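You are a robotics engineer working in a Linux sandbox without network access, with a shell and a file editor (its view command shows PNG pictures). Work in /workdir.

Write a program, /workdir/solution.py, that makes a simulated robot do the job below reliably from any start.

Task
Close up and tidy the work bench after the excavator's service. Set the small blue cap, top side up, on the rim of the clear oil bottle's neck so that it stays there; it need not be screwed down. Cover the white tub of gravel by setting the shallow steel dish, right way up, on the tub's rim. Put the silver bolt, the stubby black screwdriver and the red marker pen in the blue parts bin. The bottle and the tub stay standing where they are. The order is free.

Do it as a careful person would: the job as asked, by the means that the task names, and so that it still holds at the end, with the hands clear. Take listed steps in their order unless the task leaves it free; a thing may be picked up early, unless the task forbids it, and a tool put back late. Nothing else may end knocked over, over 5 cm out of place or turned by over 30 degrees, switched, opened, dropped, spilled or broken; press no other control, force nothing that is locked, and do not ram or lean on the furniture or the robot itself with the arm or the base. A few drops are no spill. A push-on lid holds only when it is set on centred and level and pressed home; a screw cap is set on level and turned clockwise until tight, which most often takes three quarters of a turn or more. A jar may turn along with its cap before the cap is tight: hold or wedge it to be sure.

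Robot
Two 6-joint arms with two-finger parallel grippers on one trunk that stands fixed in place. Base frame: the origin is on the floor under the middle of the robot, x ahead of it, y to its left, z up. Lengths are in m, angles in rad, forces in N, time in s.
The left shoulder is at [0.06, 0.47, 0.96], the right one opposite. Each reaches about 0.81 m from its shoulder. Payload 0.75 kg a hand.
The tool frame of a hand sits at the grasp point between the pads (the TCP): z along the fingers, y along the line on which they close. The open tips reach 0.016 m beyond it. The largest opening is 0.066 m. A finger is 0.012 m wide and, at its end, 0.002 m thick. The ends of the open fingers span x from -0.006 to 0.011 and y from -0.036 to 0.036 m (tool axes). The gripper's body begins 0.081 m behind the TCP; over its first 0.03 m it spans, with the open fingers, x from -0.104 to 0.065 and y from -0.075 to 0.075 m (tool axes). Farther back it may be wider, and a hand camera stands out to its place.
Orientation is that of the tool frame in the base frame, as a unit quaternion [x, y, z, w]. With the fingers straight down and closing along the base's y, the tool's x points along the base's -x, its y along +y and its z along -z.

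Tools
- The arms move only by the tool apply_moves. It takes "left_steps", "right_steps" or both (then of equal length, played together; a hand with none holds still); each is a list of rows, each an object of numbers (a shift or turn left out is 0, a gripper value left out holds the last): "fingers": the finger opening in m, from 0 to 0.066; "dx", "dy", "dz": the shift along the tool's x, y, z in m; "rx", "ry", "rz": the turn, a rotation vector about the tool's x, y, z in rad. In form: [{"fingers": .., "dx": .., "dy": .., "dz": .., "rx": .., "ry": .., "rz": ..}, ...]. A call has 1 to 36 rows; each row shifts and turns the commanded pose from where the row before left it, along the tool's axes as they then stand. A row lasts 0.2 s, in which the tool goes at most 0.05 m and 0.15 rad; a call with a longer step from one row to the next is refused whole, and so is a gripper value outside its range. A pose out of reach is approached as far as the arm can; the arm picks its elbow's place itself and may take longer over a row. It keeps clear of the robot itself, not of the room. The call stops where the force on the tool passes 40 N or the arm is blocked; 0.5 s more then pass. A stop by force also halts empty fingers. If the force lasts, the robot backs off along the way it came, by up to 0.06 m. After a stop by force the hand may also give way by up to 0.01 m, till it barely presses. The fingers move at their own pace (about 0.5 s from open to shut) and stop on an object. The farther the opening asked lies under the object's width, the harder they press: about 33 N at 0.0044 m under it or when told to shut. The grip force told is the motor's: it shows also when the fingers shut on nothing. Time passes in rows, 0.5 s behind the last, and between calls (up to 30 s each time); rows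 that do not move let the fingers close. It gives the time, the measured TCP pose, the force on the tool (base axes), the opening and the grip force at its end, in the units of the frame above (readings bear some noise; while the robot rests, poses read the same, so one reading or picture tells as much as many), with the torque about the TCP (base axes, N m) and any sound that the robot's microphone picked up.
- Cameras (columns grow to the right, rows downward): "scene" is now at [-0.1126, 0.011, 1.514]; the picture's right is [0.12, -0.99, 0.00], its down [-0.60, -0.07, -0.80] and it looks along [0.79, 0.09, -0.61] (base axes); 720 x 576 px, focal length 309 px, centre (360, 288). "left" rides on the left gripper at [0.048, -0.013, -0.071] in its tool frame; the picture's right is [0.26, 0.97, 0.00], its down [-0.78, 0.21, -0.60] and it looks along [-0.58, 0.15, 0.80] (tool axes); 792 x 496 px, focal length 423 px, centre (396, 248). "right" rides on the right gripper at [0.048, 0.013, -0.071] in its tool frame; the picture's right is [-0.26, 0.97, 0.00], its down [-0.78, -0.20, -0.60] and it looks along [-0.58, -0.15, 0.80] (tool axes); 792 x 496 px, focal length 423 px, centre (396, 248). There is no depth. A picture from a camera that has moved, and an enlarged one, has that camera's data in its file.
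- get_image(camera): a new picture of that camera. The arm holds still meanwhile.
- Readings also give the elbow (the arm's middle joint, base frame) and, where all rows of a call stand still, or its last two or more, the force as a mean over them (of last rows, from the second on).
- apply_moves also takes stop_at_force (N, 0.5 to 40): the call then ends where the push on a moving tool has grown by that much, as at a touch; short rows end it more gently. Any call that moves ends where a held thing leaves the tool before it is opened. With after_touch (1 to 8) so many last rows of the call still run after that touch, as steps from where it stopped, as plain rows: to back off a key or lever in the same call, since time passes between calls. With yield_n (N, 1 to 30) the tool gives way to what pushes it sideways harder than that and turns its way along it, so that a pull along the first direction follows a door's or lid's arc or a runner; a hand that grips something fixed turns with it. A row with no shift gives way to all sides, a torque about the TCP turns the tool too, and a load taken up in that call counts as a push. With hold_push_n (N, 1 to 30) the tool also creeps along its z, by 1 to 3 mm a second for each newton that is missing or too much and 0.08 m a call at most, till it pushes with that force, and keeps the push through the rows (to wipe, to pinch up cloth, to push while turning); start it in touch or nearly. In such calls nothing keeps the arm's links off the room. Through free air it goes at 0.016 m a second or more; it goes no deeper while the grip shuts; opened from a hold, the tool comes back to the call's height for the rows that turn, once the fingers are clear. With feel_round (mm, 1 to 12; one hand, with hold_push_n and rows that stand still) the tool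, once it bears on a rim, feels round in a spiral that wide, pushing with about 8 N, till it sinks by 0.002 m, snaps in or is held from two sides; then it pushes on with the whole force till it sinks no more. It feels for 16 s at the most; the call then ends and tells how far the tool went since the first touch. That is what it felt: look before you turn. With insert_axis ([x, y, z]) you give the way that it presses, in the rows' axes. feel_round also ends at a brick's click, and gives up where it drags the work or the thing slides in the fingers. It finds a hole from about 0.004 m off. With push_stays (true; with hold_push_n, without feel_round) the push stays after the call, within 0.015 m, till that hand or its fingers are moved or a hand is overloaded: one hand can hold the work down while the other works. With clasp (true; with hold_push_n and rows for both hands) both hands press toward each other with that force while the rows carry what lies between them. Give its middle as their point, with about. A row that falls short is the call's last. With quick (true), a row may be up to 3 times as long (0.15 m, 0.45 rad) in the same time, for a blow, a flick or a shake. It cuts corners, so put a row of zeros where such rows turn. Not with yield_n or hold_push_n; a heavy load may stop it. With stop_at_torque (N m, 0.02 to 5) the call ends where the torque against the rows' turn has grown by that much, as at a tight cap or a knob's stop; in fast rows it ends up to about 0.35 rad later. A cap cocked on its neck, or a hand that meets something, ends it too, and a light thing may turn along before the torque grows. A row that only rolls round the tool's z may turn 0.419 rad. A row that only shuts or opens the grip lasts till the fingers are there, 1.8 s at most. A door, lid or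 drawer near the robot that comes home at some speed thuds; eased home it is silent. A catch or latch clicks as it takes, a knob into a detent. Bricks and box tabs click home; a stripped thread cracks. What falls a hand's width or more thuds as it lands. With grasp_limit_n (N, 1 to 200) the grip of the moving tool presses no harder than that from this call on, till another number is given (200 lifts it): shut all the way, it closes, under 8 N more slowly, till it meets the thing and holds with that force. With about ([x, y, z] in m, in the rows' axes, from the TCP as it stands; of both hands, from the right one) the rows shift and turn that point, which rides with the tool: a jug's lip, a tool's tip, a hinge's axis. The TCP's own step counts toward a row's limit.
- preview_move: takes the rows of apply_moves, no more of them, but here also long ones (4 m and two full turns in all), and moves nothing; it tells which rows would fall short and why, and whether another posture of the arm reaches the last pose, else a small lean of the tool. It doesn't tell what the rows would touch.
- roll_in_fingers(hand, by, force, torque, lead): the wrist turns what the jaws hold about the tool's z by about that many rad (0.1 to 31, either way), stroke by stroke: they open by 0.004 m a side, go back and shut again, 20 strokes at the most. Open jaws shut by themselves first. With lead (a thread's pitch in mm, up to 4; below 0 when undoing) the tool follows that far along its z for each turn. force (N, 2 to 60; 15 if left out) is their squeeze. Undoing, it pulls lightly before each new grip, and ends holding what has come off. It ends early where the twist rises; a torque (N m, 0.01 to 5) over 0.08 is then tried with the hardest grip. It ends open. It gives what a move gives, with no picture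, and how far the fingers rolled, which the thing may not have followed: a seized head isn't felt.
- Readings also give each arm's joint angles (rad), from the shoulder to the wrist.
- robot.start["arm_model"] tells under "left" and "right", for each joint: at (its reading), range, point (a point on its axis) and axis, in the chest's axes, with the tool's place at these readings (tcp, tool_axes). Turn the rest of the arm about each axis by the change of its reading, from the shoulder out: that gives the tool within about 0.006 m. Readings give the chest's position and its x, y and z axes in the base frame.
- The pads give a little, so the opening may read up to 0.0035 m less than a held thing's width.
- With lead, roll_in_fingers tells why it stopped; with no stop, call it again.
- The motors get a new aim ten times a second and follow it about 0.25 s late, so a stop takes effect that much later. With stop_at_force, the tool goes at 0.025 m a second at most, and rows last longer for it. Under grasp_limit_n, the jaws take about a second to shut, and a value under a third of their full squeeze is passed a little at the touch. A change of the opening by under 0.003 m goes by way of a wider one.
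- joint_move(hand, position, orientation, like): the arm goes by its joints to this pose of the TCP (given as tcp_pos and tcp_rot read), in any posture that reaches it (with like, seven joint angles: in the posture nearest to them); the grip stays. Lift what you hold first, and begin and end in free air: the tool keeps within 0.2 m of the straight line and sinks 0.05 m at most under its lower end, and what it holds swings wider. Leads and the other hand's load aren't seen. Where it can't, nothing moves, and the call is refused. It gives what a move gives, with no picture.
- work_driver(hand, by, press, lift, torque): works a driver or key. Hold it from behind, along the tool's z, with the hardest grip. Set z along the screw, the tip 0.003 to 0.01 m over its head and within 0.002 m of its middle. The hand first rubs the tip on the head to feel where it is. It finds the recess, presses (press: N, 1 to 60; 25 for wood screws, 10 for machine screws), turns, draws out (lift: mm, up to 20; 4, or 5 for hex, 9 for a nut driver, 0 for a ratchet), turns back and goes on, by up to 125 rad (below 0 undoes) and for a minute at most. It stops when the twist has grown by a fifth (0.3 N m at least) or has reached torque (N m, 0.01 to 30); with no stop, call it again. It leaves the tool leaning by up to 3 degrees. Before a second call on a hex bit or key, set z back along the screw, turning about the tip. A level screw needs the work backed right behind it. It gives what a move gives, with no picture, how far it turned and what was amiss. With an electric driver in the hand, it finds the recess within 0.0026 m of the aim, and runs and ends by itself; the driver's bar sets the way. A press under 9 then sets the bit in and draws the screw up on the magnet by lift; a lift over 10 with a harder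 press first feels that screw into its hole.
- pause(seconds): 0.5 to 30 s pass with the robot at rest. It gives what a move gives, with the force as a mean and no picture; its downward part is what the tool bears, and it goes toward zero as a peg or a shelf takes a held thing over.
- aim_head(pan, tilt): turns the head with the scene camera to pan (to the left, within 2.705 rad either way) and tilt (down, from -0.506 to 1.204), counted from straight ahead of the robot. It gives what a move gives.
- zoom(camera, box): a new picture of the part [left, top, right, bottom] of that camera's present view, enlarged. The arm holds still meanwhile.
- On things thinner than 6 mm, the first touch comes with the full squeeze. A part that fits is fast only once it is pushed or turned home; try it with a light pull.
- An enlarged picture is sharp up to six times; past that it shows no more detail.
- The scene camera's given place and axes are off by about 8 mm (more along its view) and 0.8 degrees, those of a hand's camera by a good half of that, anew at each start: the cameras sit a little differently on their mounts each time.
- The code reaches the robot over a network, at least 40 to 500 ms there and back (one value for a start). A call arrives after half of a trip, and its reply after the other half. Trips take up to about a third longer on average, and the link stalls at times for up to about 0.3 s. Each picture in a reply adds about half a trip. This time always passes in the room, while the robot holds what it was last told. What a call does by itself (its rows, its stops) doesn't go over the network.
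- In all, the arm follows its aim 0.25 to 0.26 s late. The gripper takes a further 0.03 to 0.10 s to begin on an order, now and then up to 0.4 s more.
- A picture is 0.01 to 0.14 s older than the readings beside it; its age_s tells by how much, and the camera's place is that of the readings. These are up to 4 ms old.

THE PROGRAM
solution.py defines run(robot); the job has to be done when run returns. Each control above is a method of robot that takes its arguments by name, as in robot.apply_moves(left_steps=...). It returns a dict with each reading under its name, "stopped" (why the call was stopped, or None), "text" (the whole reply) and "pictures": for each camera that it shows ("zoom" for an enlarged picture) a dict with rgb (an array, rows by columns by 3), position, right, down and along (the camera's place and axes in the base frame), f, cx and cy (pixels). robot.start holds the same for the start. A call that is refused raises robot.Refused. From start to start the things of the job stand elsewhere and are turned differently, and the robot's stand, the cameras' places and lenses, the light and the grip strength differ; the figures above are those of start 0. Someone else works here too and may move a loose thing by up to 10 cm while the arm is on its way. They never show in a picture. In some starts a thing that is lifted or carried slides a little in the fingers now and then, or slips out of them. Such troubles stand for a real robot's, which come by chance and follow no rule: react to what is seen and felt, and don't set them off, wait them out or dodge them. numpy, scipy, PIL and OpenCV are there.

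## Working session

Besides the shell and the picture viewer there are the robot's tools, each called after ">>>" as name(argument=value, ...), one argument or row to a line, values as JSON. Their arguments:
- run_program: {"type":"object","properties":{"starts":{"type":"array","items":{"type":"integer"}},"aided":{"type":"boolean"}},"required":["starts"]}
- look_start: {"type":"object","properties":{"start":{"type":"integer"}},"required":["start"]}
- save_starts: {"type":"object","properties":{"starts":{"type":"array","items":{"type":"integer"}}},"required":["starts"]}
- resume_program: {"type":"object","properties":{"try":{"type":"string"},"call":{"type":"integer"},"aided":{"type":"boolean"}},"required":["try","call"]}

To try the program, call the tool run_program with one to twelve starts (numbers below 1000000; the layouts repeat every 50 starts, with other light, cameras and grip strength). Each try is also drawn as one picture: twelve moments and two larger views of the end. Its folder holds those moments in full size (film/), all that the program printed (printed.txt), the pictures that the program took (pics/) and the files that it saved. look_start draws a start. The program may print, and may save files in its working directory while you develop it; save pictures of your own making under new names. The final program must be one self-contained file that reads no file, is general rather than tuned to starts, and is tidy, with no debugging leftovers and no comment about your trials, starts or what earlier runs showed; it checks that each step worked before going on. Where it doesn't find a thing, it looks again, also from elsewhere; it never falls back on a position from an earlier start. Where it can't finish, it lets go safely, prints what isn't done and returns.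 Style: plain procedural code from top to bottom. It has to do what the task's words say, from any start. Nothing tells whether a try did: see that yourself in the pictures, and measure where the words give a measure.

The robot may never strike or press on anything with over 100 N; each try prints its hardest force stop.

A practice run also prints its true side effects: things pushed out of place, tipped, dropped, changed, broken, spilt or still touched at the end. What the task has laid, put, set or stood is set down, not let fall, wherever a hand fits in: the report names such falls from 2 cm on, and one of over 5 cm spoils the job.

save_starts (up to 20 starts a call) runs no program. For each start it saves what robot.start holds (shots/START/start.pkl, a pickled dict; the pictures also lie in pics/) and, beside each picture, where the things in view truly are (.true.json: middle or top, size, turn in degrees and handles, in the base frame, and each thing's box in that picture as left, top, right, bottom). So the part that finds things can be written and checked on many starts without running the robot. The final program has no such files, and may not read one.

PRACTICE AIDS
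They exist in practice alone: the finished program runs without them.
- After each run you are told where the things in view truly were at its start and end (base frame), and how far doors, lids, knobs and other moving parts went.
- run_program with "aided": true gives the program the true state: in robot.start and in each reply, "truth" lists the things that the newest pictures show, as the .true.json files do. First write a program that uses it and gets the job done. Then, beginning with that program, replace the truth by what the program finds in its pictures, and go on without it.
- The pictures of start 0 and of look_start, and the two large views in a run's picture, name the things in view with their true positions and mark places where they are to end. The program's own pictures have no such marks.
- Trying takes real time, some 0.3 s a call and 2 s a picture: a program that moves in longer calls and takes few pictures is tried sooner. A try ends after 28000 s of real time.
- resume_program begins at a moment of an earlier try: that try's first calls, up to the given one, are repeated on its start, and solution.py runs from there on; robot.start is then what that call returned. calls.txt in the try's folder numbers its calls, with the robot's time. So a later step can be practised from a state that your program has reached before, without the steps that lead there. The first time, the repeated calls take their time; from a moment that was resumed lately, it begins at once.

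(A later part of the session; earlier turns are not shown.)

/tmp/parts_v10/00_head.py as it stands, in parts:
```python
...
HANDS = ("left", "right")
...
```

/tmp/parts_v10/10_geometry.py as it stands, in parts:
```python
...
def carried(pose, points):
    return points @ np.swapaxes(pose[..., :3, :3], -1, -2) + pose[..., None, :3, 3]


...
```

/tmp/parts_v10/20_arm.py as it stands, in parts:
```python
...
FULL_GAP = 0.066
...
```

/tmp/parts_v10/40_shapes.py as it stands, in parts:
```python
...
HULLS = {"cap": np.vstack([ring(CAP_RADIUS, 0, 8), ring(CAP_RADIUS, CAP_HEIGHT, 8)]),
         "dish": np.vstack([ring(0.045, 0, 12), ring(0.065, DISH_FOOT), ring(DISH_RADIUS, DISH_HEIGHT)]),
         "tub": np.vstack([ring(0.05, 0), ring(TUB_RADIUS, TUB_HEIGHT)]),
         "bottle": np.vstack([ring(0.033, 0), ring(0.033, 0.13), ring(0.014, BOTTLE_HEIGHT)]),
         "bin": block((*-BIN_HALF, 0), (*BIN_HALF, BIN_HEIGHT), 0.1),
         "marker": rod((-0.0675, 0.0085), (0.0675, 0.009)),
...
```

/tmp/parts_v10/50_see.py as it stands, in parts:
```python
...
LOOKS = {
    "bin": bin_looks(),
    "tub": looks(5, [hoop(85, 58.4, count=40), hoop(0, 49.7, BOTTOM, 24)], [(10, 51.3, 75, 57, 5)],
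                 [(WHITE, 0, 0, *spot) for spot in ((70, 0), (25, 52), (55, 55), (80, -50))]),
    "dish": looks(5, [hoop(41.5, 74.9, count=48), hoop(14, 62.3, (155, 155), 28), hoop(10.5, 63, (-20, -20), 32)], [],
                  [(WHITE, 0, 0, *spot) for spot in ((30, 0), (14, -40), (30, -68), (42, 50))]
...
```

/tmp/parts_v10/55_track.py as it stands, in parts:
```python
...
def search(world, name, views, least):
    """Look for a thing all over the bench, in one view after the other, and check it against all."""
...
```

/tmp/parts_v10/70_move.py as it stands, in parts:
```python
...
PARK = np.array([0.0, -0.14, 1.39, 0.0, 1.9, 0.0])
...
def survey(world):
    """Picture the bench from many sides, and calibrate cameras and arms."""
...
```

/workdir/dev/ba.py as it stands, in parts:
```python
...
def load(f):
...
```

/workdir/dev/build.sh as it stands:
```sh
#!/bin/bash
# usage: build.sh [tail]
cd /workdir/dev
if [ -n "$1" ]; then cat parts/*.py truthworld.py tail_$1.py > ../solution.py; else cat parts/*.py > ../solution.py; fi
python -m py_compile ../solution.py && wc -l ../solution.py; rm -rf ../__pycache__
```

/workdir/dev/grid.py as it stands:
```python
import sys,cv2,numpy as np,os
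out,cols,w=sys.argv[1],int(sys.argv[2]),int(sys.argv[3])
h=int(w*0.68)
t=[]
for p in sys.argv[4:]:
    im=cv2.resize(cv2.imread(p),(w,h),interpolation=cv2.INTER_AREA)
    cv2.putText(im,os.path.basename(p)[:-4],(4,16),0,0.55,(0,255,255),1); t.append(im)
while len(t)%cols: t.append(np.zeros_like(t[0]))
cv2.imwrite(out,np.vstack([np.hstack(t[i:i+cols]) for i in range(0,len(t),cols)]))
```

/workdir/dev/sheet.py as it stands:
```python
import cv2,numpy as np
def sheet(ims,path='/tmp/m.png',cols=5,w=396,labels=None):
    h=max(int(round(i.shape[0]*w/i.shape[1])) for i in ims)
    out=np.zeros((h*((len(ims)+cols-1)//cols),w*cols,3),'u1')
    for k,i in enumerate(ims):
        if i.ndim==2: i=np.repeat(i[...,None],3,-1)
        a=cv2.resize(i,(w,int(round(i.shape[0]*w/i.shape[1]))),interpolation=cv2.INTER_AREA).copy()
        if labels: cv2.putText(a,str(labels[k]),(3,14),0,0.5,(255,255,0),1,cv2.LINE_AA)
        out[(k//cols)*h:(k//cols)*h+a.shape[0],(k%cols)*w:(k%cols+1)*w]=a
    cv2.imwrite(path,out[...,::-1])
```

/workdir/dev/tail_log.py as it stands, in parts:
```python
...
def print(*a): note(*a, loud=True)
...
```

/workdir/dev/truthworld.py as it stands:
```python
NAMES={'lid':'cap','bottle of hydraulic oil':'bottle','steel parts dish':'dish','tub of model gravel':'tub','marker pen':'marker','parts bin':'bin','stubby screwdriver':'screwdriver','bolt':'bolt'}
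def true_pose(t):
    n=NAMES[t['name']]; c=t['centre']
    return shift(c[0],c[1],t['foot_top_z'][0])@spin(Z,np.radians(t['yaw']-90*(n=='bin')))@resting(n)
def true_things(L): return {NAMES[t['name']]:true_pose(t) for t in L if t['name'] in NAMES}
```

View /tmp/g45.png

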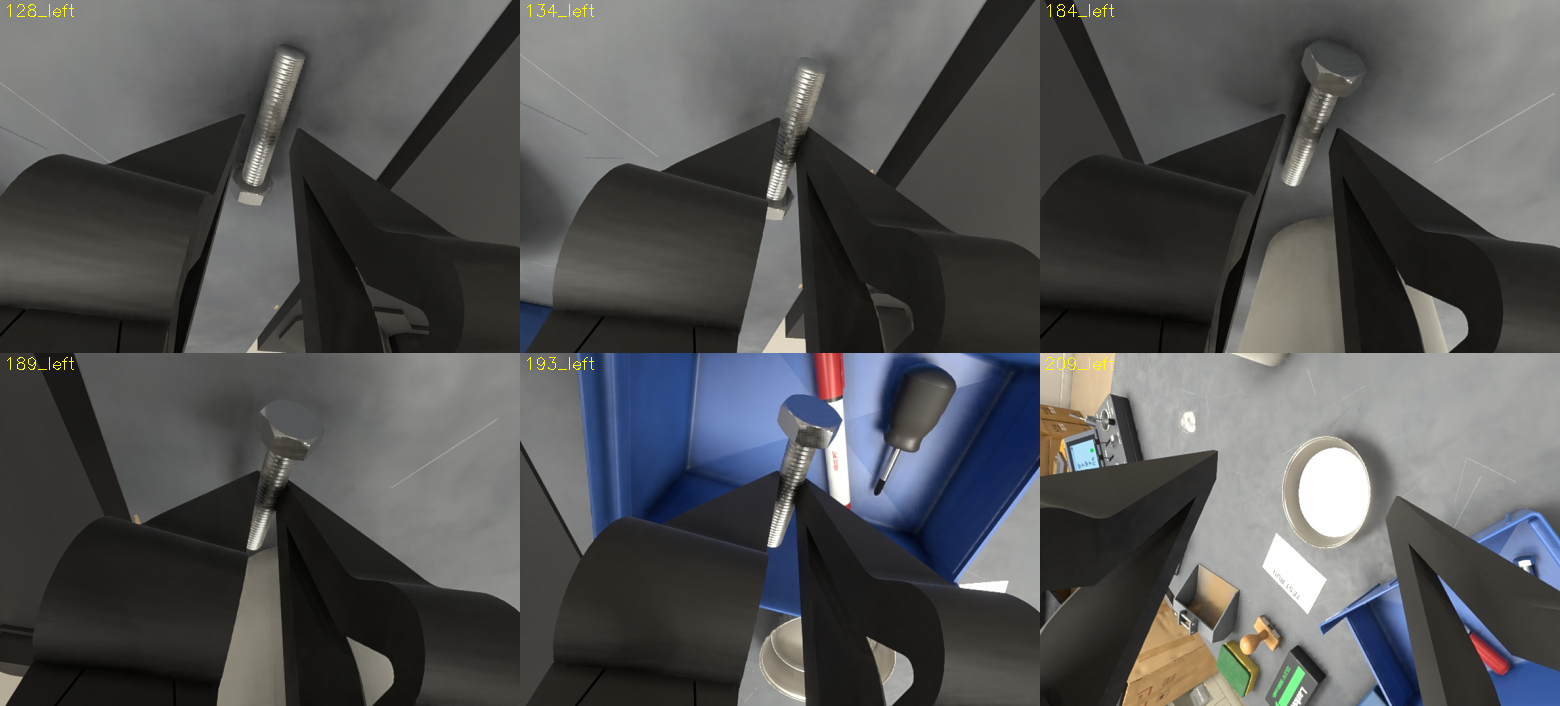

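View /workdir/runs/049_start43/film.png

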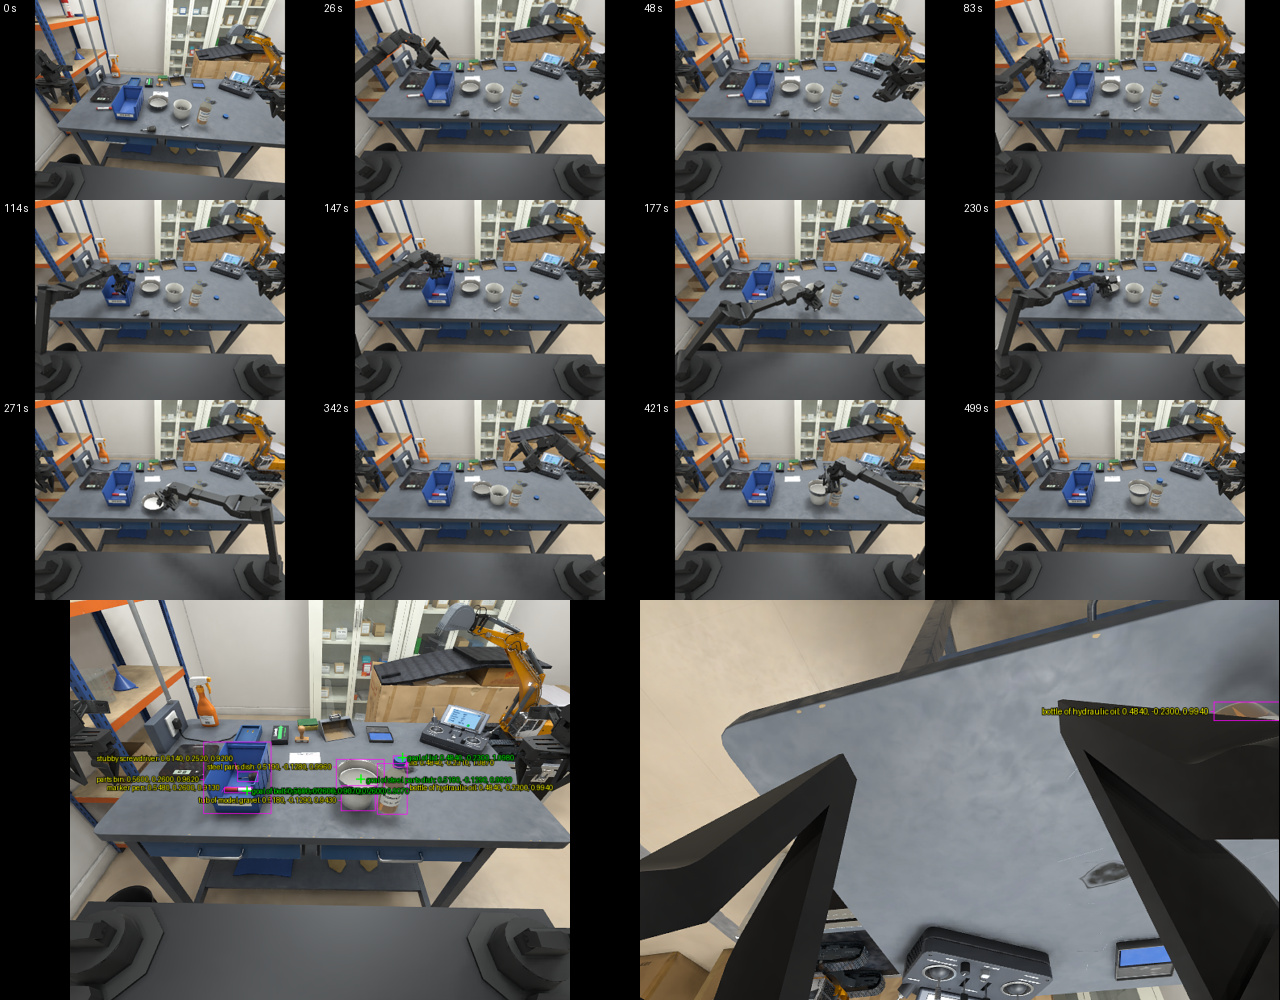

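```bash
cd /workdir/dev; P=../runs/049_start43/pics; python grid.py /tmp/g43.png 4 400 $P/046_zoom.png $P/185_zoom.png $P/198_zoom.png $P/202_zoom.png $P/205_zoom.png $P/209_zoom.png $P/212_zoom.png $P/223_zoom.png $P/201_right.png $P/204_right.png $P/208_right.png $P/211_right.png $P/308_right.png $P/312_right.png $P/313_zoom.png $P/340_zoom.png; sed -n 170,205p ../runs/049_start43/calls.txt | tr '\n' ';'
```

```text
170 275.6 s zoom;171 280.1 s apply_moves;172 280.9 s apply_moves;173 280.9 s get_image;174 281.1 s zoom;175 284.2 s apply_moves;176 284.2 s get_image;177 284.4 s zoom;178 287.3 s apply_moves;179 287.4 s get_image;180 287.5 s zoom;181 291.6 s apply_moves;182 291.6 s get_image;183 291.8 s zoom;184 297.0 s apply_moves;185 299.4 s apply_moves;186 300.7 s apply_moves;187 302.4 s apply_moves;188 304.5 s apply_moves;189 305.5 s apply_moves;190 311.7 s apply_moves;191 313.5 s apply_moves;192 313.5 s zoom;193 313.6 s zoom;194 313.7 s zoom;195 313.8 s zoom;196 313.9 s zoom;197 313.9 s zoom;198 316.8 s apply_moves;199 316.8 s get_image;200 320.6 s apply_moves;201 320.7 s get_image;202 325.1 s apply_moves;203 325.1 s get_image;204 330.5 s apply_moves;205 333.3 s apply_moves;
```

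View /tmp/g43.png

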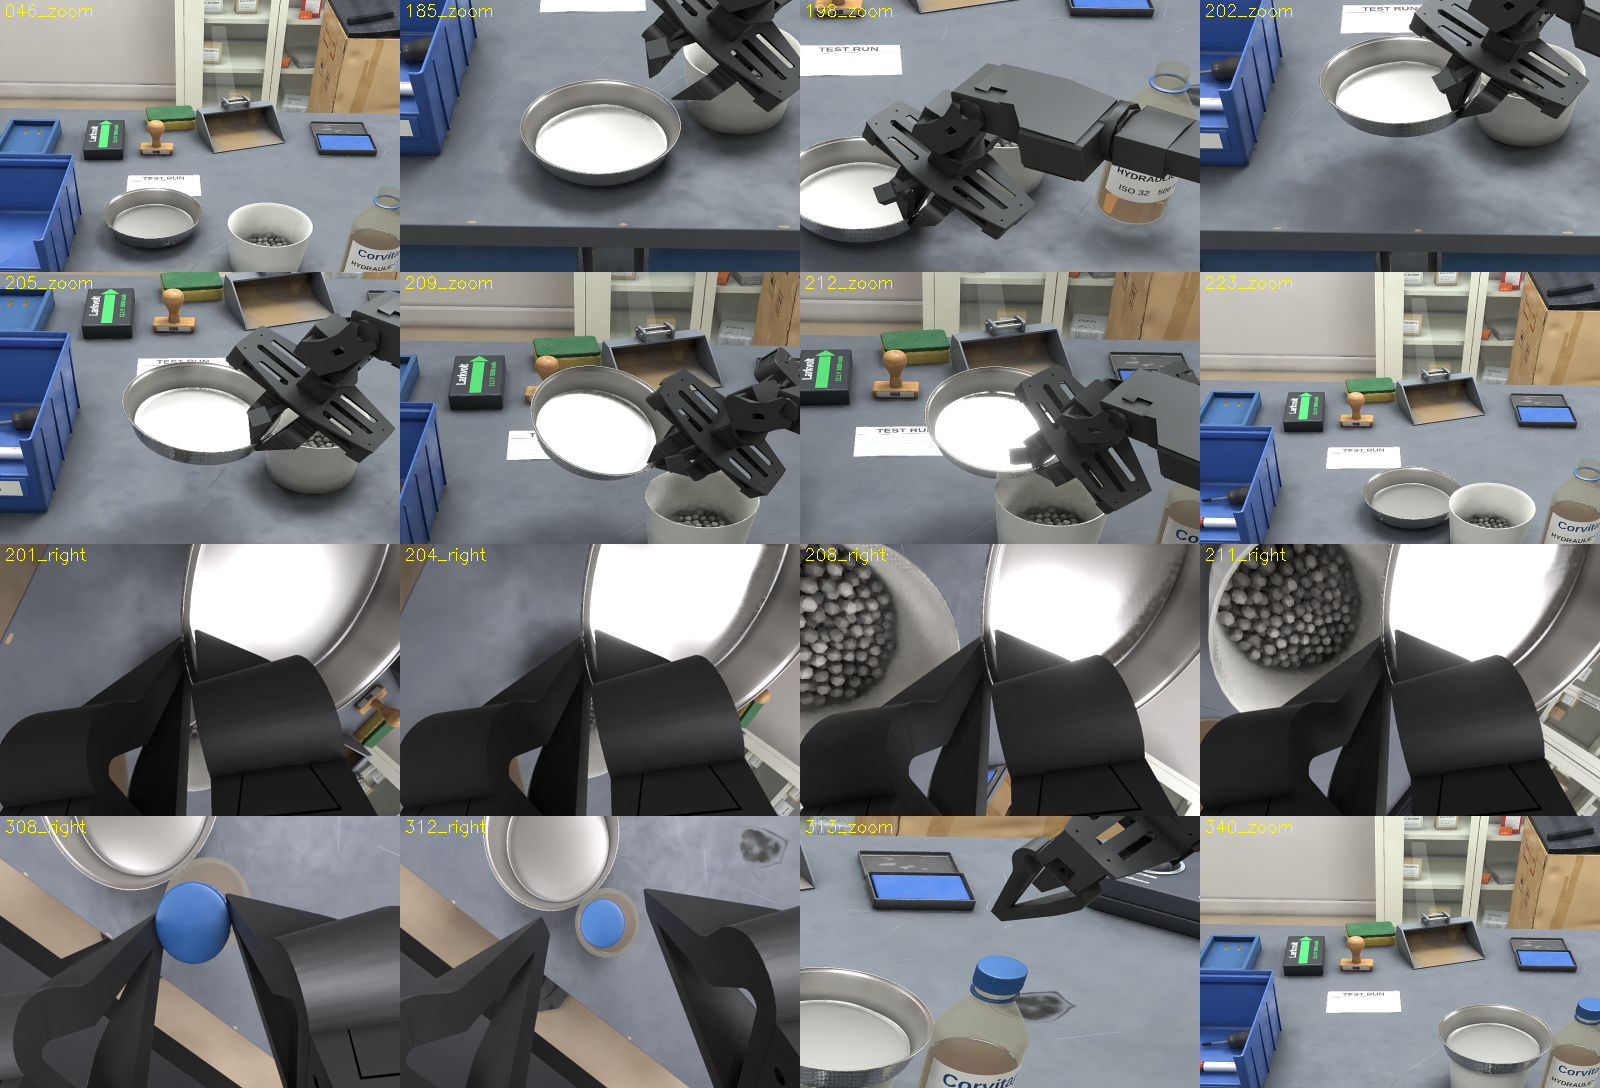

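```bash
cd /workdir/dev; cat ../runs/049_start43/printed.txt; for i in 40 41 42 44 46 47 48 49; do echo "-- $i"; cat ../runs/049_start$i/printed.txt | cut -c1-150; done; cat replay.py; cat tail_log.py; sed -n 150,170p ../runs/049_start43/calls.txt | tr '\n' ';'
```

```text
Setback: the tub is not where it was expected.
Setback: the right arm was stopped: stopped in row 4 (right hand): the force on the tool passed its limit at 40 N (the readings are from after the stop); the commanded pose is now the measured one.
-- 40
-- 41
Setback: the dish is not where it was expected.
-- 42
Setback: the left arm was stopped: stopped in row 1 (left hand): the force on the tool passed its limit at 42 N (the readings are from after the stop)
Setback: the left arm was stopped: stopped in row 1 (left hand): the force on the tool passed its limit at 45 N (the readings are from after the stop)
Setback: the left arm was stopped: stopped in row 12 (left hand): the held thing left the tool; the commanded pose is now the measured one.
-- 44
-- 46
Setback: the marker is not where it was expected.
-- 47
-- 48
-- 49
Setback: the bolt has to be gripped in another way.
exec(open('/workdir/dev/load.py').read())
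def tr(v,n): return next((t for t in v.truth.values() if NAMES.get(t['name'])==n),None)
def centre(n, p): return (p @ shift(z=0 if n in RESTING else HULLS[n][:, 2].max() / 2))[:3, 3]
def replay(L,i,things=None):
    w,arm,views=pair(L,i); v=L[i]; w.things={k:p for k,p in v.before.items() if k!='lp'} if things is None else things
    if arm.load: arm.load_pose=v.before['lp']; w.things[arm.load]=tool_now(arm)@arm.load_pose
    return w,arm,views

# ======== development tail: logging only
import pickle, time
np.set_printoptions(precision=1, suppress=True, linewidth=200)
LOG = []; TRUTH = {}; FRESH = []; CLOCK = [0.0]; NOTES = open('notes.txt', 'w'); COUNT = [0]; T0 = [0]
def note(*a, loud=False):
    s = f'[{COUNT[0]} t={CLOCK[0]:.0f} c={time.process_time() - T0[0]:.0f}] ' + ' '.join(f'{x:.2f}' if isinstance(x, float) else str(x) for x in a)
    NOTES.write(s + '\n'); NOTES.flush()
    if loud: _print(s, flush=True)
_print = print
def print(*a): note(*a, loud=True)
class Spy:
    def __init__(s, r): s.r = r; s.start = r.start; s.Refused = r.Refused; s.take(r.start)
    def take(s, rep):
        if rep.get('pictures'):
            FRESH[:] = rep.get('truth', [])
            for t in FRESH: TRUTH[t['name']] = t
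        CLOCK[0] = rep.get('time', CLOCK[0])
    def __getattr__(s, k):
        def f(**kw):
            rep = getattr(s.r, k)(**kw); s.take(rep); COUNT[0] += 1
            t = rep.get('text', '')
            if 'sound' in t or 'heard' in t or rep.get('stopped'): note('   TEXT', rep.get('stopped'), [l[:120] for l in t.split('\n') if 'sound' in l or 'heard' in l])
            return rep
        return f
PENDING = []
def keep(world, tag):
    for view, truth, fresh, n in PENDING:
        d = dict(vars(view)); d['rgb'] = cv2.imencode('.png', view.rgb, [cv2.IMWRITE_PNG_COMPRESSION, 1])[1]
        d['arm'] = view.arm and view.arm.hand
        d.update(scene_given=world.scene_given, scene_error=world.scene_error, tag=tag, n=n, truth=truth, fresh=fresh, things=dict(world.things), before=dict(BEFORE), lost=set(world.lost), scene_bench=getattr(world, 'bench', None),
                 arms={h: dict(joints=view.postures[h][0], gap=view.postures[h][1], load=a.load, load_pose=a.load_pose, error=a.error, mount=a.mount, bench=a.bench) for h, a in world.arms.items()})
        LOG.append(d)
    PENDING.clear()
BEFORE = {}
def wrap(name, after=None, before=None):
    f = globals()[name]
    def g(*a, **k):
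        if before: before(*a, **k)
        r = None
        try:
            r = f(*a, **k); return r
        finally:
            if after: after(r, *a, **k)
    globals()[name] = g
def pend(v, *a):
    if v is not None: PENDING.append((v, dict(TRUTH), [t['name'] for t in FRESH], COUNT[0]))
for _n in ('hand_view', 'scene_close_up', 'bench_view'): wrap(_n, pend)
def tr(n):
    return next((t for t in TRUTH.values() if NAMES.get(t['name']) == n), None)
def centre(n, p): return (p @ shift(z=0 if n in RESTING else HULLS[n][:, 2].max() / 2))[:3, 3]
def err(w, n):
    t = tr(n)
    return '' if t is None else f"err {(centre(n, w.things[n]) - t['centre']) * 1000} z {t['centre'][2] * 1000:.0f} tilt {t['tilt']}"
def after_look(r, w, arm, name):
    views = [p[0] for p in PENDING]; keep(w, name)
    s = ''
    for n in dict.fromkeys([name] + [arm.load] * bool(arm.load)):
        R = [merit(w, n, [v], w.things[n]) for v in views]
        st = step_between(BEFORE[n], w.things[n]) if n != arm.load else step_between(BEFORE['lp'], arm.load_pose)
        s += f' | {n} ' + ' '.join('%.2f/%.1f' % x for x in R) + f' moved {length(st[:3]) * 1000:.1f}mm {np.degrees(length(st[3:])):.0f}d ' + err(w, n)
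    for n in w.things:
        if n not in (name, arm.load) and n in BEFORE and apart(BEFORE[n], w.things[n]) > 0.004: s += f' | ALSO {n} {length((BEFORE[n] - w.things[n])[:3, 3]) * 1000:.0f}mm ' + err(w, n)
    note('  look', len(LOG) - 2, 'tcp', (tool_now(arm)[:3, 3] * 1000).round(), 'gap %.1f' % (arm.gap * 1000), s, w.lost or '')
def before_look(w, arm, name): BEFORE.clear(); BEFORE.update(w.things, lp=arm.load_pose)
wrap('look', after_look, before_look)
wrap('survey', lambda r, w: keep(w, 'survey'))
wrap('take_stock', lambda r, w: (keep(w, 'stock'), note('stock', w.lost, {n: bool(is_done(w, n)) for n in GOALS})))
wrap('search', lambda r, w, n, views, *a: note(' search', n, n in w.lost and 'LOST' or '%.2f/%.1f ' % merit(w, n, views, w.things[n]) + err(w, n)))
wrap('search_loosely', lambda r, w, n, views, *a: note(' loosely', n, n in w.lost and 'LOST' or '%.2f/%.1f ' % merit(w, n, views, w.things[n]) + err(w, n), loud=True))
wrap('plan_move', lambda p, w, n, lim: note('PLAN', n, *((p.arm.hand, p.site, 'g%d' % [g is p.grip for g in GRIPS[n]].index(True), 'cost', float(p.cost), 'worst', float(p.worst), 'lean', np.degrees(np.arccos(-(w.things[n] @ p.tool)[2, 2])).round()) if p else ('NONE',))))
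wrap('plan_draw', lambda p, w, n, lim: note('DRAW for', n, p and (p.arm.hand, p.draw[:2, 3] * 1000)))
wrap('settle', lambda r, w, arm, tool, *a: note('    settle', step_between(tool, tool_now(arm))[:3] * 1000))
wrap('set_fingers', lambda r, w, arm, gap: note('    fingers', '%.1f -> %.1f' % (gap * 1000, arm.gap * 1000)))
_run = run
def run(robot):
    T0[0] = time.process_time(); t1 = time.time()
    try:
        _run(Spy(robot))
    finally:
        pickle.dump(LOG, open('log.pkl', 'wb')); print('end: real', round(time.time() - t1), 'views', len(LOG))
150 246.5 s apply_moves;151 247.6 s apply_moves;152 247.7 s get_image;153 247.8 s zoom;154 255.3 s apply_moves;155 256.3 s apply_moves;156 261.9 s apply_moves;157 261.9 s get_image;158 262.1 s zoom;159 266.5 s apply_moves;160 268.3 s apply_moves;161 268.4 s get_image;162 268.5 s zoom;163 270.9 s apply_moves;164 271.0 s get_image;165 271.1 s zoom;166 272.2 s apply_moves;167 273.2 s apply_moves;168 275.4 s apply_moves;169 275.4 s get_image;170 275.6 s zoom;
```

```bash
cd /workdir/dev; cp ../solution.py /tmp/solution_049.py; ./build.sh log
```

```text
1706 ../solution.py
```

>>> run_program(
  starts=[43,42],
  aided=true,
)

```text
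start 43: the program ran to its end; ended at 461 s after 309 calls; force stops 5, the hardest at 40 N; side effects: none; picture: runs/050_start43/film.png
truly, at the start (base frame, m): lid middle [0.54, -0.4, 0.908], turned -90.0 degrees; bottle of hydraulic oil middle [0.484, -0.23, 0.994], turned -81.0 degrees; steel parts dish middle [0.626, 0.068, 0.921], turned -17.0 degrees; tub of model gravel middle [0.54, -0.1, 0.943], turned -90.0 degrees; marker pen middle [0.538, 0.43, 0.909], turned -82.0 degrees; parts bin middle [0.56, 0.26, 0.962], turned -90.0 degrees; stubby screwdriver middle [0.374, 0.104, 0.916], turned 98.0 degrees; bolt middle [0.427, -0.119, 0.909], turned -53.0 degrees; kitchen scale tare button middle [0.634, 0.455, 0.919], slid to -0.0 (shut 0.0, open 0.002)
truly, at the end (base frame, m): lid middle [0.484, -0.23, 1.086], turned -98.0 degrees; bottle of hydraulic oil middle [0.484, -0.23, 0.994], turned -81.0 degrees; steel parts dish middle [0.542, -0.1, 0.996], turned -57.0 degrees; tub of model gravel middle [0.54, -0.1, 0.943], turned -90.0 degrees; marker pen middle [0.537, 0.26, 0.913], turned -73.0 degrees; parts bin middle [0.56, 0.26, 0.962], turned -90.0 degrees; stubby screwdriver middle [0.595, 0.267, 0.92], turned -93.0 degrees
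truly, parts that move: kitchen scale tare button slides from 0 (shut) to 2 (open) mm: -0 at the start, -0 to -0 on the way, -0 at the end; left bench drawer slides from 0 (shut) to 340 (open) mm: 0 at the start, 0 to 0 on the way, 0 at the end; charger start key slides from 0 (shut) to 2 (open) mm: -0 at the start, -0 to -0 on the way, -0 at the end; right bench drawer slides from 0 (shut) to 340 (open) mm: 0 at the start, 0 to 0 on the way, 0 at the end; oil flow dial turns from -120 (shut) to 120 (open) degrees: 0 at the start, 0 to 0 on the way, 0 at the end; right stick turns from 0 (shut) to 25 (open) degrees: 0 at the start, 0 to 0 on the way, 0 at the end; right stick sideways turns from 0 (shut) to 25 (open) degrees: -0 at the start, -0 to -0 on the way, -0 at the end; right track lever turns from 0 (shut) to 25 (open) degrees: 0 at the start, 0 to 0 on the way, 0 at the end
[48 t=85 c=13] Setback: the marker is not where it was expected.
[154 t=249 c=32] Setback: the left arm was stopped: stopped in row 2 (left hand): the force on the tool passed its limit at 40 N (the readings are from after the stop); the commanded pose is now the measured one.
[309 t=460 c=61] end: real 777 views 129

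start 42: the program ran to its end; ended at 870 s after 446 calls; force stops 4, the hardest at 44 N; side effects: none; picture: runs/050_start42/film.png
truly, at the start (base frame, m): lid middle [0.44, -0.5, 0.908], turned -90.0 degrees; bottle of hydraulic oil middle [0.476, -0.344, 0.994], turned -166.0 degrees; steel parts dish middle [0.502, -0.035, 0.921], turned -94.0 degrees; tub of model gravel middle [0.331, -0.261, 0.943], turned -47.0 degrees; marker pen middle [0.287, 0.399, 0.909], turned -121.0 degrees; parts bin middle [0.351, 0.171, 0.962], turned -86.0 degrees; stubby screwdriver middle [0.307, -0.054, 0.916], turned 146.0 degrees; bolt middle [0.335, -0.138, 0.909], turned 155.0 degrees; kitchen scale tare button middle [0.534, 0.355, 0.919], slid to -0.0 (shut 0.0, open 0.002); kitchen scale middle [0.62, 0.41, 0.909], turned -90.0 degrees
truly, at the end (base frame, m): lid middle [0.476, -0.344, 1.086], turned -131.0 degrees; bottle of hydraulic oil middle [0.476, -0.344, 0.994], turned -166.0 degrees; steel parts dish middle [0.339, -0.263, 0.996], turned -98.0 degrees; tub of model gravel middle [0.331, -0.261, 0.943], turned -47.0 degrees; marker pen middle [0.321, 0.166, 0.913], turned -69.0 degrees; parts bin middle [0.351, 0.171, 0.962], turned -86.0 degrees; stubby screwdriver middle [0.365, 0.182, 0.92], turned -104.0 degrees; kitchen scale tare button middle [0.534, 0.355, 0.919], slid to -0.0 (shut 0.0, open 0.002); right bench drawer middle [0.418, -0.37, 0.789], slid to 0.0 (shut 0.0, open 0.34); kitchen scale middle [0.62, 0.41, 0.909], turned -90.0 degrees
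truly, parts that move: kitchen scale tare button slides from 0 (shut) to 2 (open) mm: -0 at the start, -0 to -0 on the way, -0 at the end; right bench drawer slides from 0 (shut) to 340 (open) mm: 0 at the start, 0 to 0 on the way, 0 at the end; left bench drawer slides from 0 (shut) to 340 (open) mm: 0 at the start, 0 to 0 on the way, 0 at the end; charger start key slides from 0 (shut) to 2 (open) mm: -0 at the start, -0 to -0 on the way, -0 at the end; oil flow dial turns from -120 (shut) to 120 (open) degrees: 0 at the start, 0 to 0 on the way, 0 at the end; transmitter power switch slides from -12 (shut) to 0 (open) mm: -0 at the start, -0 to -0 on the way, -0 at the end; right stick turns from 0 (shut) to 25 (open) degrees: 0 at the start, 0 to 0 on the way, 0 at the end; right stick sideways turns from 0 (shut) to 25 (open) degrees: -0 at the start, -0 to -0 on the way, -0 at the end
[53 t=108 c=14] Setback: the left arm was stopped: stopped in row 1 (left hand): the force on the tool passed its limit at 40 N (the readings are from after the stop); the commanded pose is now the measured one.
[68 t=143 c=16] Setback: the left arm was stopped: stopped in row 1 (left hand): the force on the tool passed its limit at 40 N (the readings are from after the stop); the commanded pose is now the measured one.
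[82 t=177 c=19] Setback: the left arm was stopped: stopped in row 1 (left hand): the force on the tool passed its limit at 40 N (the readings are from after the stop); the commanded pose is now the measured one.
[97 t=213 c=22] Setback: the left arm was stopped: stopped in row 1 (left hand): the force on the tool passed its limit at 44 N (the readings are from after the stop); the commanded pose is now the measured one.
[169 t=356 c=39] Setback: the bolt has to be gripped in another way.
[176 t=378 c=42] Setback: the bolt has to be gripped in another way.
[232 t=490 c=67] Setback: the bolt is not in the fingers.
[312 t=637 c=80] Setback: the right arm was stopped: stopped in row 8 (right hand): the held thing left the tool; the commanded pose is now the measured one.
[446 t=867 c=101] end: real 1301 views 170
```

```bash
cd /workdir/dev; sed -n 1,75p ../runs/050_start42/notes.txt | cut -c1-230; cat load.py
```

```text
[3 t=3 c=0]     fingers 66.0 -> 65.7
[5 t=8 c=0]     fingers 66.0 -> 66.1
[41 t=76 c=6]  search bin 1.54/5.2 err [-0.4  3.2  0.5] z 962 tilt 0
[41 t=76 c=6]  search tub 2.03/5.8 err [-0.8 -0.6 -0.5] z 943 tilt 0
[41 t=76 c=7]  search dish 1.32/6.9 err [-1.   0.3  0. ] z 921 tilt 0
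[41 t=76 c=7]  search bottle 1.11/4.7 err [ 0.1 -0.7  0. ] z 994 tilt 0
[41 t=76 c=8]  search cap 0.98/3.4 err [-1.  -0.9  0. ] z 908 tilt 0
[41 t=76 c=8]  search marker 0.60/2.1 err [0.1 3.1 0. ] z 909 tilt 0
[41 t=76 c=9]  search screwdriver 0.69/3.7 err [-1.2  0.2 -3. ] z 916 tilt 0
[41 t=76 c=11]  search bolt 0.32/6.2 err [-1.6 -0.3 -1.7] z 909 tilt 0
[41 t=76 c=12] PLAN marker left bin g0 cost 2.26 worst 0.88 lean 4.00
[42 t=91 c=12]     fingers 29.0 -> 28.9
[45 t=97 c=13]   look 15 tcp [ 277.  391. 1030.] gap 28.9  | marker -0.01/0.5 0.28/1.0 moved 0.3mm 0d err [0.4 2.9 0. ] z 909 tilt 0 
[46 t=101 c=13]     settle [ 1.1 -0.9 -1.1]
[48 t=101 c=13]   look 17 tcp [278. 393. 948.] gap 28.9  | marker -0.07/0.6 0.13/0.6 moved 0.0mm 0d err [0.4 2.9 0. ] z 909 tilt 0 
[48 t=101 c=13]     settle [ 1.3 -0.9 -0.9]
[51 t=105 c=14]   look 19 tcp [279. 390. 923.] gap 29.1  | marker 0.01/0.7 -0.01/0.5 moved 2.7mm 2d err [2.5 1.3 0. ] z 909 tilt 0 
[53 t=108 c=14]    TEXT stopped in row 1 (left hand): the force on the tool passed its limit at 40 N (the readings are from after the stop); the commanded pose is now the measured one []
[53 t=108 c=14]     settle [-1.1 -0.  -4.2]
[53 t=108 c=14] Setback: the left arm was stopped: stopped in row 1 (left hand): the force on the tool passed its limit at 40 N (the readings are from after the stop); the commanded pose is now the measured one.
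[54 t=110 c=14]     fingers 29.0 -> 28.9
[55 t=112 c=15] PLAN marker left bin g0 cost 1.78 worst 0.99 lean 16.00
[56 t=114 c=15]     fingers 29.0 -> 28.9
[59 t=134 c=15]     settle [-0.5  0.9 -1. ]
[61 t=134 c=16]   look 21 tcp [306. 429. 948.] gap 28.9  | marker 0.15/0.5 0.15/0.7 moved 2.7mm 2d err [0.5 3.1 0. ] z 909 tilt 0 
[62 t=137 c=16]     settle [0.8 0.  0. ]
[65 t=139 c=16]   look 23 tcp [304. 431. 923.] gap 29.0  | marker 0.12/0.5 0.15/0.6 moved 0.0mm 0d err [0.5 3.1 0. ] z 909 tilt 0 
[68 t=143 c=16]    TEXT stopped in row 1 (left hand): the force on the tool passed its limit at 40 N (the readings are from after the stop); the commanded pose is now the measured one []
[68 t=143 c=16]     settle [-1.2 -0.7 -3.6]
[68 t=143 c=16] Setback: the left arm was stopped: stopped in row 1 (left hand): the force on the tool passed its limit at 40 N (the readings are from after the stop); the commanded pose is now the measured one.
[69 t=145 c=16]     fingers 29.0 -> 29.1
[70 t=147 c=18] PLAN marker left bin g0 cost 2.35 worst 0.93 lean 5.00
[71 t=150 c=18]     fingers 29.0 -> 29.1
[74 t=169 c=18]     settle [ 1.   0.8 -2.4]
[76 t=169 c=18]   look 25 tcp [282. 393. 949.] gap 29.1  | marker -0.06/0.6 0.12/0.7 moved 0.0mm 0d err [0.5 3.1 0. ] z 909 tilt 0 
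[76 t=169 c=18]     settle [ 0.9  1.1 -2.5]
[79 t=172 c=19]   look 27 tcp [282. 391. 922.] gap 29.2  | marker 0.06/0.7 0.00/0.6 moved 2.3mm 2d err [2.4 1.8 0. ] z 909 tilt 0 
[82 t=177 c=19]    TEXT stopped in row 1 (left hand): the force on the tool passed its limit at 40 N (the readings are from after the stop); the commanded pose is now the measured one []
[82 t=177 c=19]     settle [-1.2  0.9 -3.9]
[82 t=177 c=19] Setback: the left arm was stopped: stopped in row 1 (left hand): the force on the tool passed its limit at 40 N (the readings are from after the stop); the commanded pose is now the measured one.
[83 t=179 c=19]     fingers 29.0 -> 29.0
[84 t=181 c=20] PLAN marker left bin g0 cost 3.41 worst 1.01 lean 8.00
[85 t=184 c=20]     fingers 29.0 -> 29.0
[88 t=203 c=21]     settle [-1.8  0.7 -0.5]
[90 t=203 c=21]   look 29 tcp [293. 414. 948.] gap 29.0  | marker 0.19/0.7 0.15/0.7 moved 2.1mm 2d err [0.7 3.  0. ] z 909 tilt 0 
[91 t=206 c=21]     settle [0.1 0.  0.3]
[94 t=208 c=22]   look 31 tcp [293. 412. 924.] gap 29.0  | marker 0.15/0.7 0.14/0.6 moved 0.0mm 0d err [0.7 3.  0. ] z 909 tilt 0 
[97 t=213 c=22]    TEXT stopped in row 1 (left hand): the force on the tool passed its limit at 44 N (the readings are from after the stop); the commanded pose is now the measured one []
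[97 t=213 c=22]     settle [-0.2 -1.6 -3.9]
[97 t=213 c=22] Setback: the left arm was stopped: stopped in row 1 (left hand): the force on the tool passed its limit at 44 N (the readings are from after the stop); the commanded pose is now the measured one.
[98 t=214 c=22]     fingers 29.0 -> 28.9
[99 t=216 c=23] PLAN marker left bin g0 cost 2.55 worst 0.98 lean 8.00
[100 t=218 c=23]     fingers 29.0 -> 28.9
[103 t=238 c=23]     settle [-0.5 -0.7 -2.6]
[105 t=238 c=23]   look 33 tcp [278. 383. 949.] gap 28.9  | marker -0.02/0.6 0.16/0.6 moved 0.0mm 0d err [0.7 3.  0. ] z 909 tilt 0 
[105 t=238 c=23]     settle [-0.4 -0.6 -2. ]
[108 t=241 c=24]   look 35 tcp [278. 382. 923.] gap 28.9  | marker 0.07/0.6 0.03/0.5 moved 1.4mm 1d err [1.7 2.1 0. ] z 909 tilt 0 
[112 t=246 c=24]     settle [-0.2  0.8 -2.7]
[113 t=248 c=24]     fingers 0.0 -> 16.6
[116 t=250 c=24]   look 37 tcp [280. 382. 934.] gap 16.6  | bin 0.00/0.0 0.39/1.0 moved 1.4mm 0d err [-1.2  2.1  0.5] z 962 tilt 0 | marker 0.09/0.3 0.05/0.4 moved 4.1mm 2d err [1.2 0.1 2.1] z 921 tilt 2 
[119 t=258 c=25]   look 39 tcp [ 326.  164. 1060.] gap 16.6  | bin 0.08/0.2 0.26/0.8 moved 0.0mm 0d err [-1.2  2.1  0.5] z 962 tilt 0 | marker 0.05/0.2 0.13/0.7 moved 2.0mm 2d err [ 1.9  3.2 -0.4] z 1049 tilt 7 
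[121 t=269 c=25]     settle [ 0.2 -0.3  2.4]
[123 t=269 c=26]   look 41 tcp [333. 152. 930.] gap 16.3  | bin 0.00/0.0 0.12/0.7 moved 0.0mm 0d err [-1.2  2.1  0.5] z 962 tilt 0 | marker -0.03/0.2 0.10/0.5 moved 1.3mm 2d err [ 1.5  3.3 -0.4] z 919 tilt 6 
[123 t=269 c=26]     settle [ 0.6 -0.9 -2.4]
[124 t=272 c=26]     fingers 29.0 -> 28.3
[128 t=276 c=27]   look 43 tcp [331. 159. 986.] gap 28.3  | marker 0.14/0.5 0.19/0.8 moved 4.4mm 1d err [1.  3.6 1. ] z 913 tilt 18 
[128 t=276 c=29] PLAN screwdriver left bin g0 cost 0.62 worst 0.31 lean 23.00
[129 t=282 c=29]     fingers 45.0 -> 45.7
[132 t=287 c=30]   look 45 tcp [ 337.  -62. 1033.] gap 45.7  | screwdriver 0.13/0.3 0.28/1.0 moved 0.8mm 1d err [-0.7  0.7 -3. ] z 916 tilt 0 
[133 t=293 c=30]     settle [-0.9  0.6  1.5]
[135 t=293 c=30]   look 47 tcp [339. -62. 952.] gap 45.7  | screwdriver 0.21/0.5 0.22/0.9 moved 0.0mm 0d err [-0.7  0.7 -3. ] z 916 tilt 0 
[135 t=293 c=30]     settle [-0.9  0.7  1.8]
[138 t=296 c=31]   look 49 tcp [333. -67. 928.] gap 45.7  | screwdriver 0.14/0.8 0.12/0.6 moved 0.0mm 0d err [-0.7  0.7 -3. ] z 916 tilt 0 
[139 t=298 c=31]     settle [-1.2  0.2 -1.5]
[140 t=300 c=31]     fingers 0.0 -> 35.2
import glob,pickle,sys,time,json
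sys.path.insert(0,'/workdir/dev')
for _f in sorted(glob.glob('/workdir/dev/parts/[0-8]*.py')): exec(compile(open(_f).read().replace('    if not edges:\n','    DEBUG[5:] = [pixels, fit, visible]\n    if not edges:\n').replace('    return colour_score, share.sum(1)','    DEBUG[:5] = [pixels, 0, fit, visible & facing, points]\n    return colour_score, share.sum(1)'),_f,'exec'))
DEBUG=[0]*8
np.set_printoptions(precision=3,suppress=True,linewidth=200)
from sheet import sheet
exec(open('/workdir/dev/truthworld.py').read())
def readlog(run):
    L=pickle.load(open(f'/workdir/runs/{run}/log.pkl','rb')); out=[]
    for d in L:
        v=SimpleNamespace(**d); v.png=v.rgb; v.rgb=None; v.hand=v.arm; out.append(v)
    return out
def img(v):
    if v.rgb is None: v.rgb=cv2.imdecode(v.png,1)
    return v.rgb
def draw(im,v,P,col=(255,0,0),closed=False,dots=False):
    uv=np.round(project(v,P).clip(-9999,9999)*16).astype('i4')
    if dots:
        for p in uv: cv2.circle(im,tuple(map(int,p)),24,col,-1,cv2.LINE_AA,4)
    else: cv2.polylines(im,[uv],closed,col,1,cv2.LINE_AA,4)
def rebuild(L,v,base=None):
    """a world and a usable view for log entry v"""
    arms={h:SimpleNamespace(hand=h,**a) for h,a in v.arms.items()}
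    new=hasattr(v,'before')
    w=SimpleNamespace(arms=arms,things=dict(v.things) if new else true_things(v.truth.values()),random=np.random.default_rng(0),lost=set(),bench=getattr(v,'scene_bench',None))
    img(v); v.arm=arms[v.hand] if v.hand else None
    v.postures={h:(a.joints,a.gap) for h,a in arms.items()}
    v.bench=None if new else bench_colour(v)
    if new and v.tag=='survey':
        for a in arms.values(): a.bench=getattr(a,'bench',None)
    return w
def pair(L,i):
    w=rebuild(L,L[i+1]); rebuild(L,L[i]); L[i].arm=w.arms[L[i].hand]
    return w,L[i].arm,[L[i+1],L[i]]
def overlay(w,v,name,pose,grain=0.0008,size=300,margin=0.008):
    P=windows(w,[v],name,pose,margin,grain)
    if not P: return None
    P=P[0]; c,sh,o=evidence(name,P,pose[None]); px,_,fit,vis,_,sp,sf,sv=DEBUG
    k=size/max(P.rgb.shape[:2]); im=np.zeros((size,size,3),'u1'); b=cv2.resize(P.rgb,None,fx=k,fy=k,interpolation=cv2.INTER_CUBIC)[:size,:size]; im[:b.shape[0],:b.shape[1]]=b
    for p,f,ok in zip((px[0]+.5)*k-.5,fit[0],vis[0]):
        if ok: cv2.circle(im,tuple(map(int,np.round(p*16))),20,(0,255,0) if f>0.5 else (255,255,0) if f>0.25 else (255,0,0),-1,cv2.LINE_AA,4)
    for p,f,ok in zip((sp[0]+.5)*k-.5,sf[0],sv[0]):
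        if ok: cv2.circle(im,tuple(map(int,np.round(p*16))),44,(0,255,255) if f>0.5 else (255,0,255),1,cv2.LINE_AA,4)
    return im,c[0],sh[0],o[0]
def survey_of(run):
    L=readlog(run); w=rebuild(L,L[0]); V=[L[0]]
    for v in L[1:]:
        if v.tag!='survey': break
        post={h:(a['joints'],a['gap']) for h,a in v.arms.items()}
        img(v); v.arm=w.arms[v.hand]; v.postures=post; v.bench=bench_colour(v)
        if v.bench is None: v.bench=V[-1].bench
        V.append(v)
    return w,V
RUNS=['010_start3']+[f'011_start{n}' for n in (0,1,2,4,6,7,8,9,11,13,16,19)]
def crop(im,px,pad=12):
    lo,hi=px.min(0)-pad,px.max(0)+pad; n=int((hi-lo).max()); return cv2.getRectSubPix(im,(n,n),tuple(map(float,np.round((lo+hi)/2))))
def big(im,w): return cv2.resize(im,(w,w),interpolation=cv2.INTER_CUBIC)
```

```bash
cd /workdir/dev; cat > offline.py <<'E'
import glob,json,sys,os
exec(''.join(open(p).read() for p in sorted(glob.glob('/workdir/dev/parts/*.py'))))
np.set_printoptions(precision=3,suppress=True,linewidth=200)
def pic(p):
    j=json.load(open(p[:-4]+'.json')); j['rgb']=cv2.imread(p)[...,::-1].copy(); return j
class Fake:
    def __init__(s,d):
        s.files=sorted(glob.glob(d+'/pics/*.png'))
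        s.start={'pictures':{os.path.basename(p)[4:-4]:pic(p) for p in s.files[:3]}}
        s.i=3
    def seek(s,n): s.i=[int(os.path.basename(p)[:3]) for p in s.files].index(n)
    def get_image(s,camera):
        p=s.files[s.i]; s.i+=1; assert camera in p,p; return {'pictures':{camera:pic(p)}}
    def zoom(s,camera,box): return s.get_image('zoom')
    def aim_head(s,**k): pass
def offline(run,logged):
    import pickle
    L=pickle.load(open(f'/workdir/runs/{logged}/log.pkl','rb'))
    r=Fake('/workdir/runs/'+run)
    arms={h:SimpleNamespace(hand=h,joints=PARK,command=PARK,reading=np.eye(4),reading_error=np.zeros(6),reading_checks=.3*np.eye(6,7),gap=FULL_GAP,error=np.zeros(15),sightings=[],mount=L[0]['arms'][h]['mount'],bench=None,load=None,load_pose=None) for h in HANDS}
    w=SimpleNamespace(robot=r,arms=arms,scene_given=None,scene_error=np.zeros(6),things={},lost=set(LOOKS),second_legs={},failures=[],bin_drawn=False,random=np.random.default_rng(0))
    g=globals(); keep=g['follow'],g['set_fingers']
    def f(w,arm,path,speed): arm.joints=np.array(path)[-1]
    g['follow']=f; g['set_fingers']=lambda *a:None
    views=survey(w)
    g['follow'],g['set_fingers']=keep
    for n in LOOKS: search(w,n,views,.15)
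    w.free_area = ConvexHull(np.vstack([carried(pose, HULLS[name])[:, :2] for name, pose in w.things.items()]))
    return w
E
cat > /tmp/o43.py <<'E'
exec(open('/workdir/dev/offline.py').read())
import pickle
w=offline('049_start43','050_start43')
for n,p in w.things.items(): print(n,p[:3,3])
r=w.robot; w.robot=None; pickle.dump(w,open('/tmp/w43.pkl','wb'))
E
python /tmp/o43.py
```

```text
bin [0.565 0.258 0.9  ]
tub [ 0.543 -0.103  0.9  ]
dish [0.63  0.066 0.9  ]
bottle [ 0.486 -0.233  0.9  ]
cap [ 0.542 -0.403  0.9  ]
marker [0.545 0.429 0.909]
screwdriver [0.378 0.102 0.913]
bolt [ 0.43  -0.121  0.907]
```

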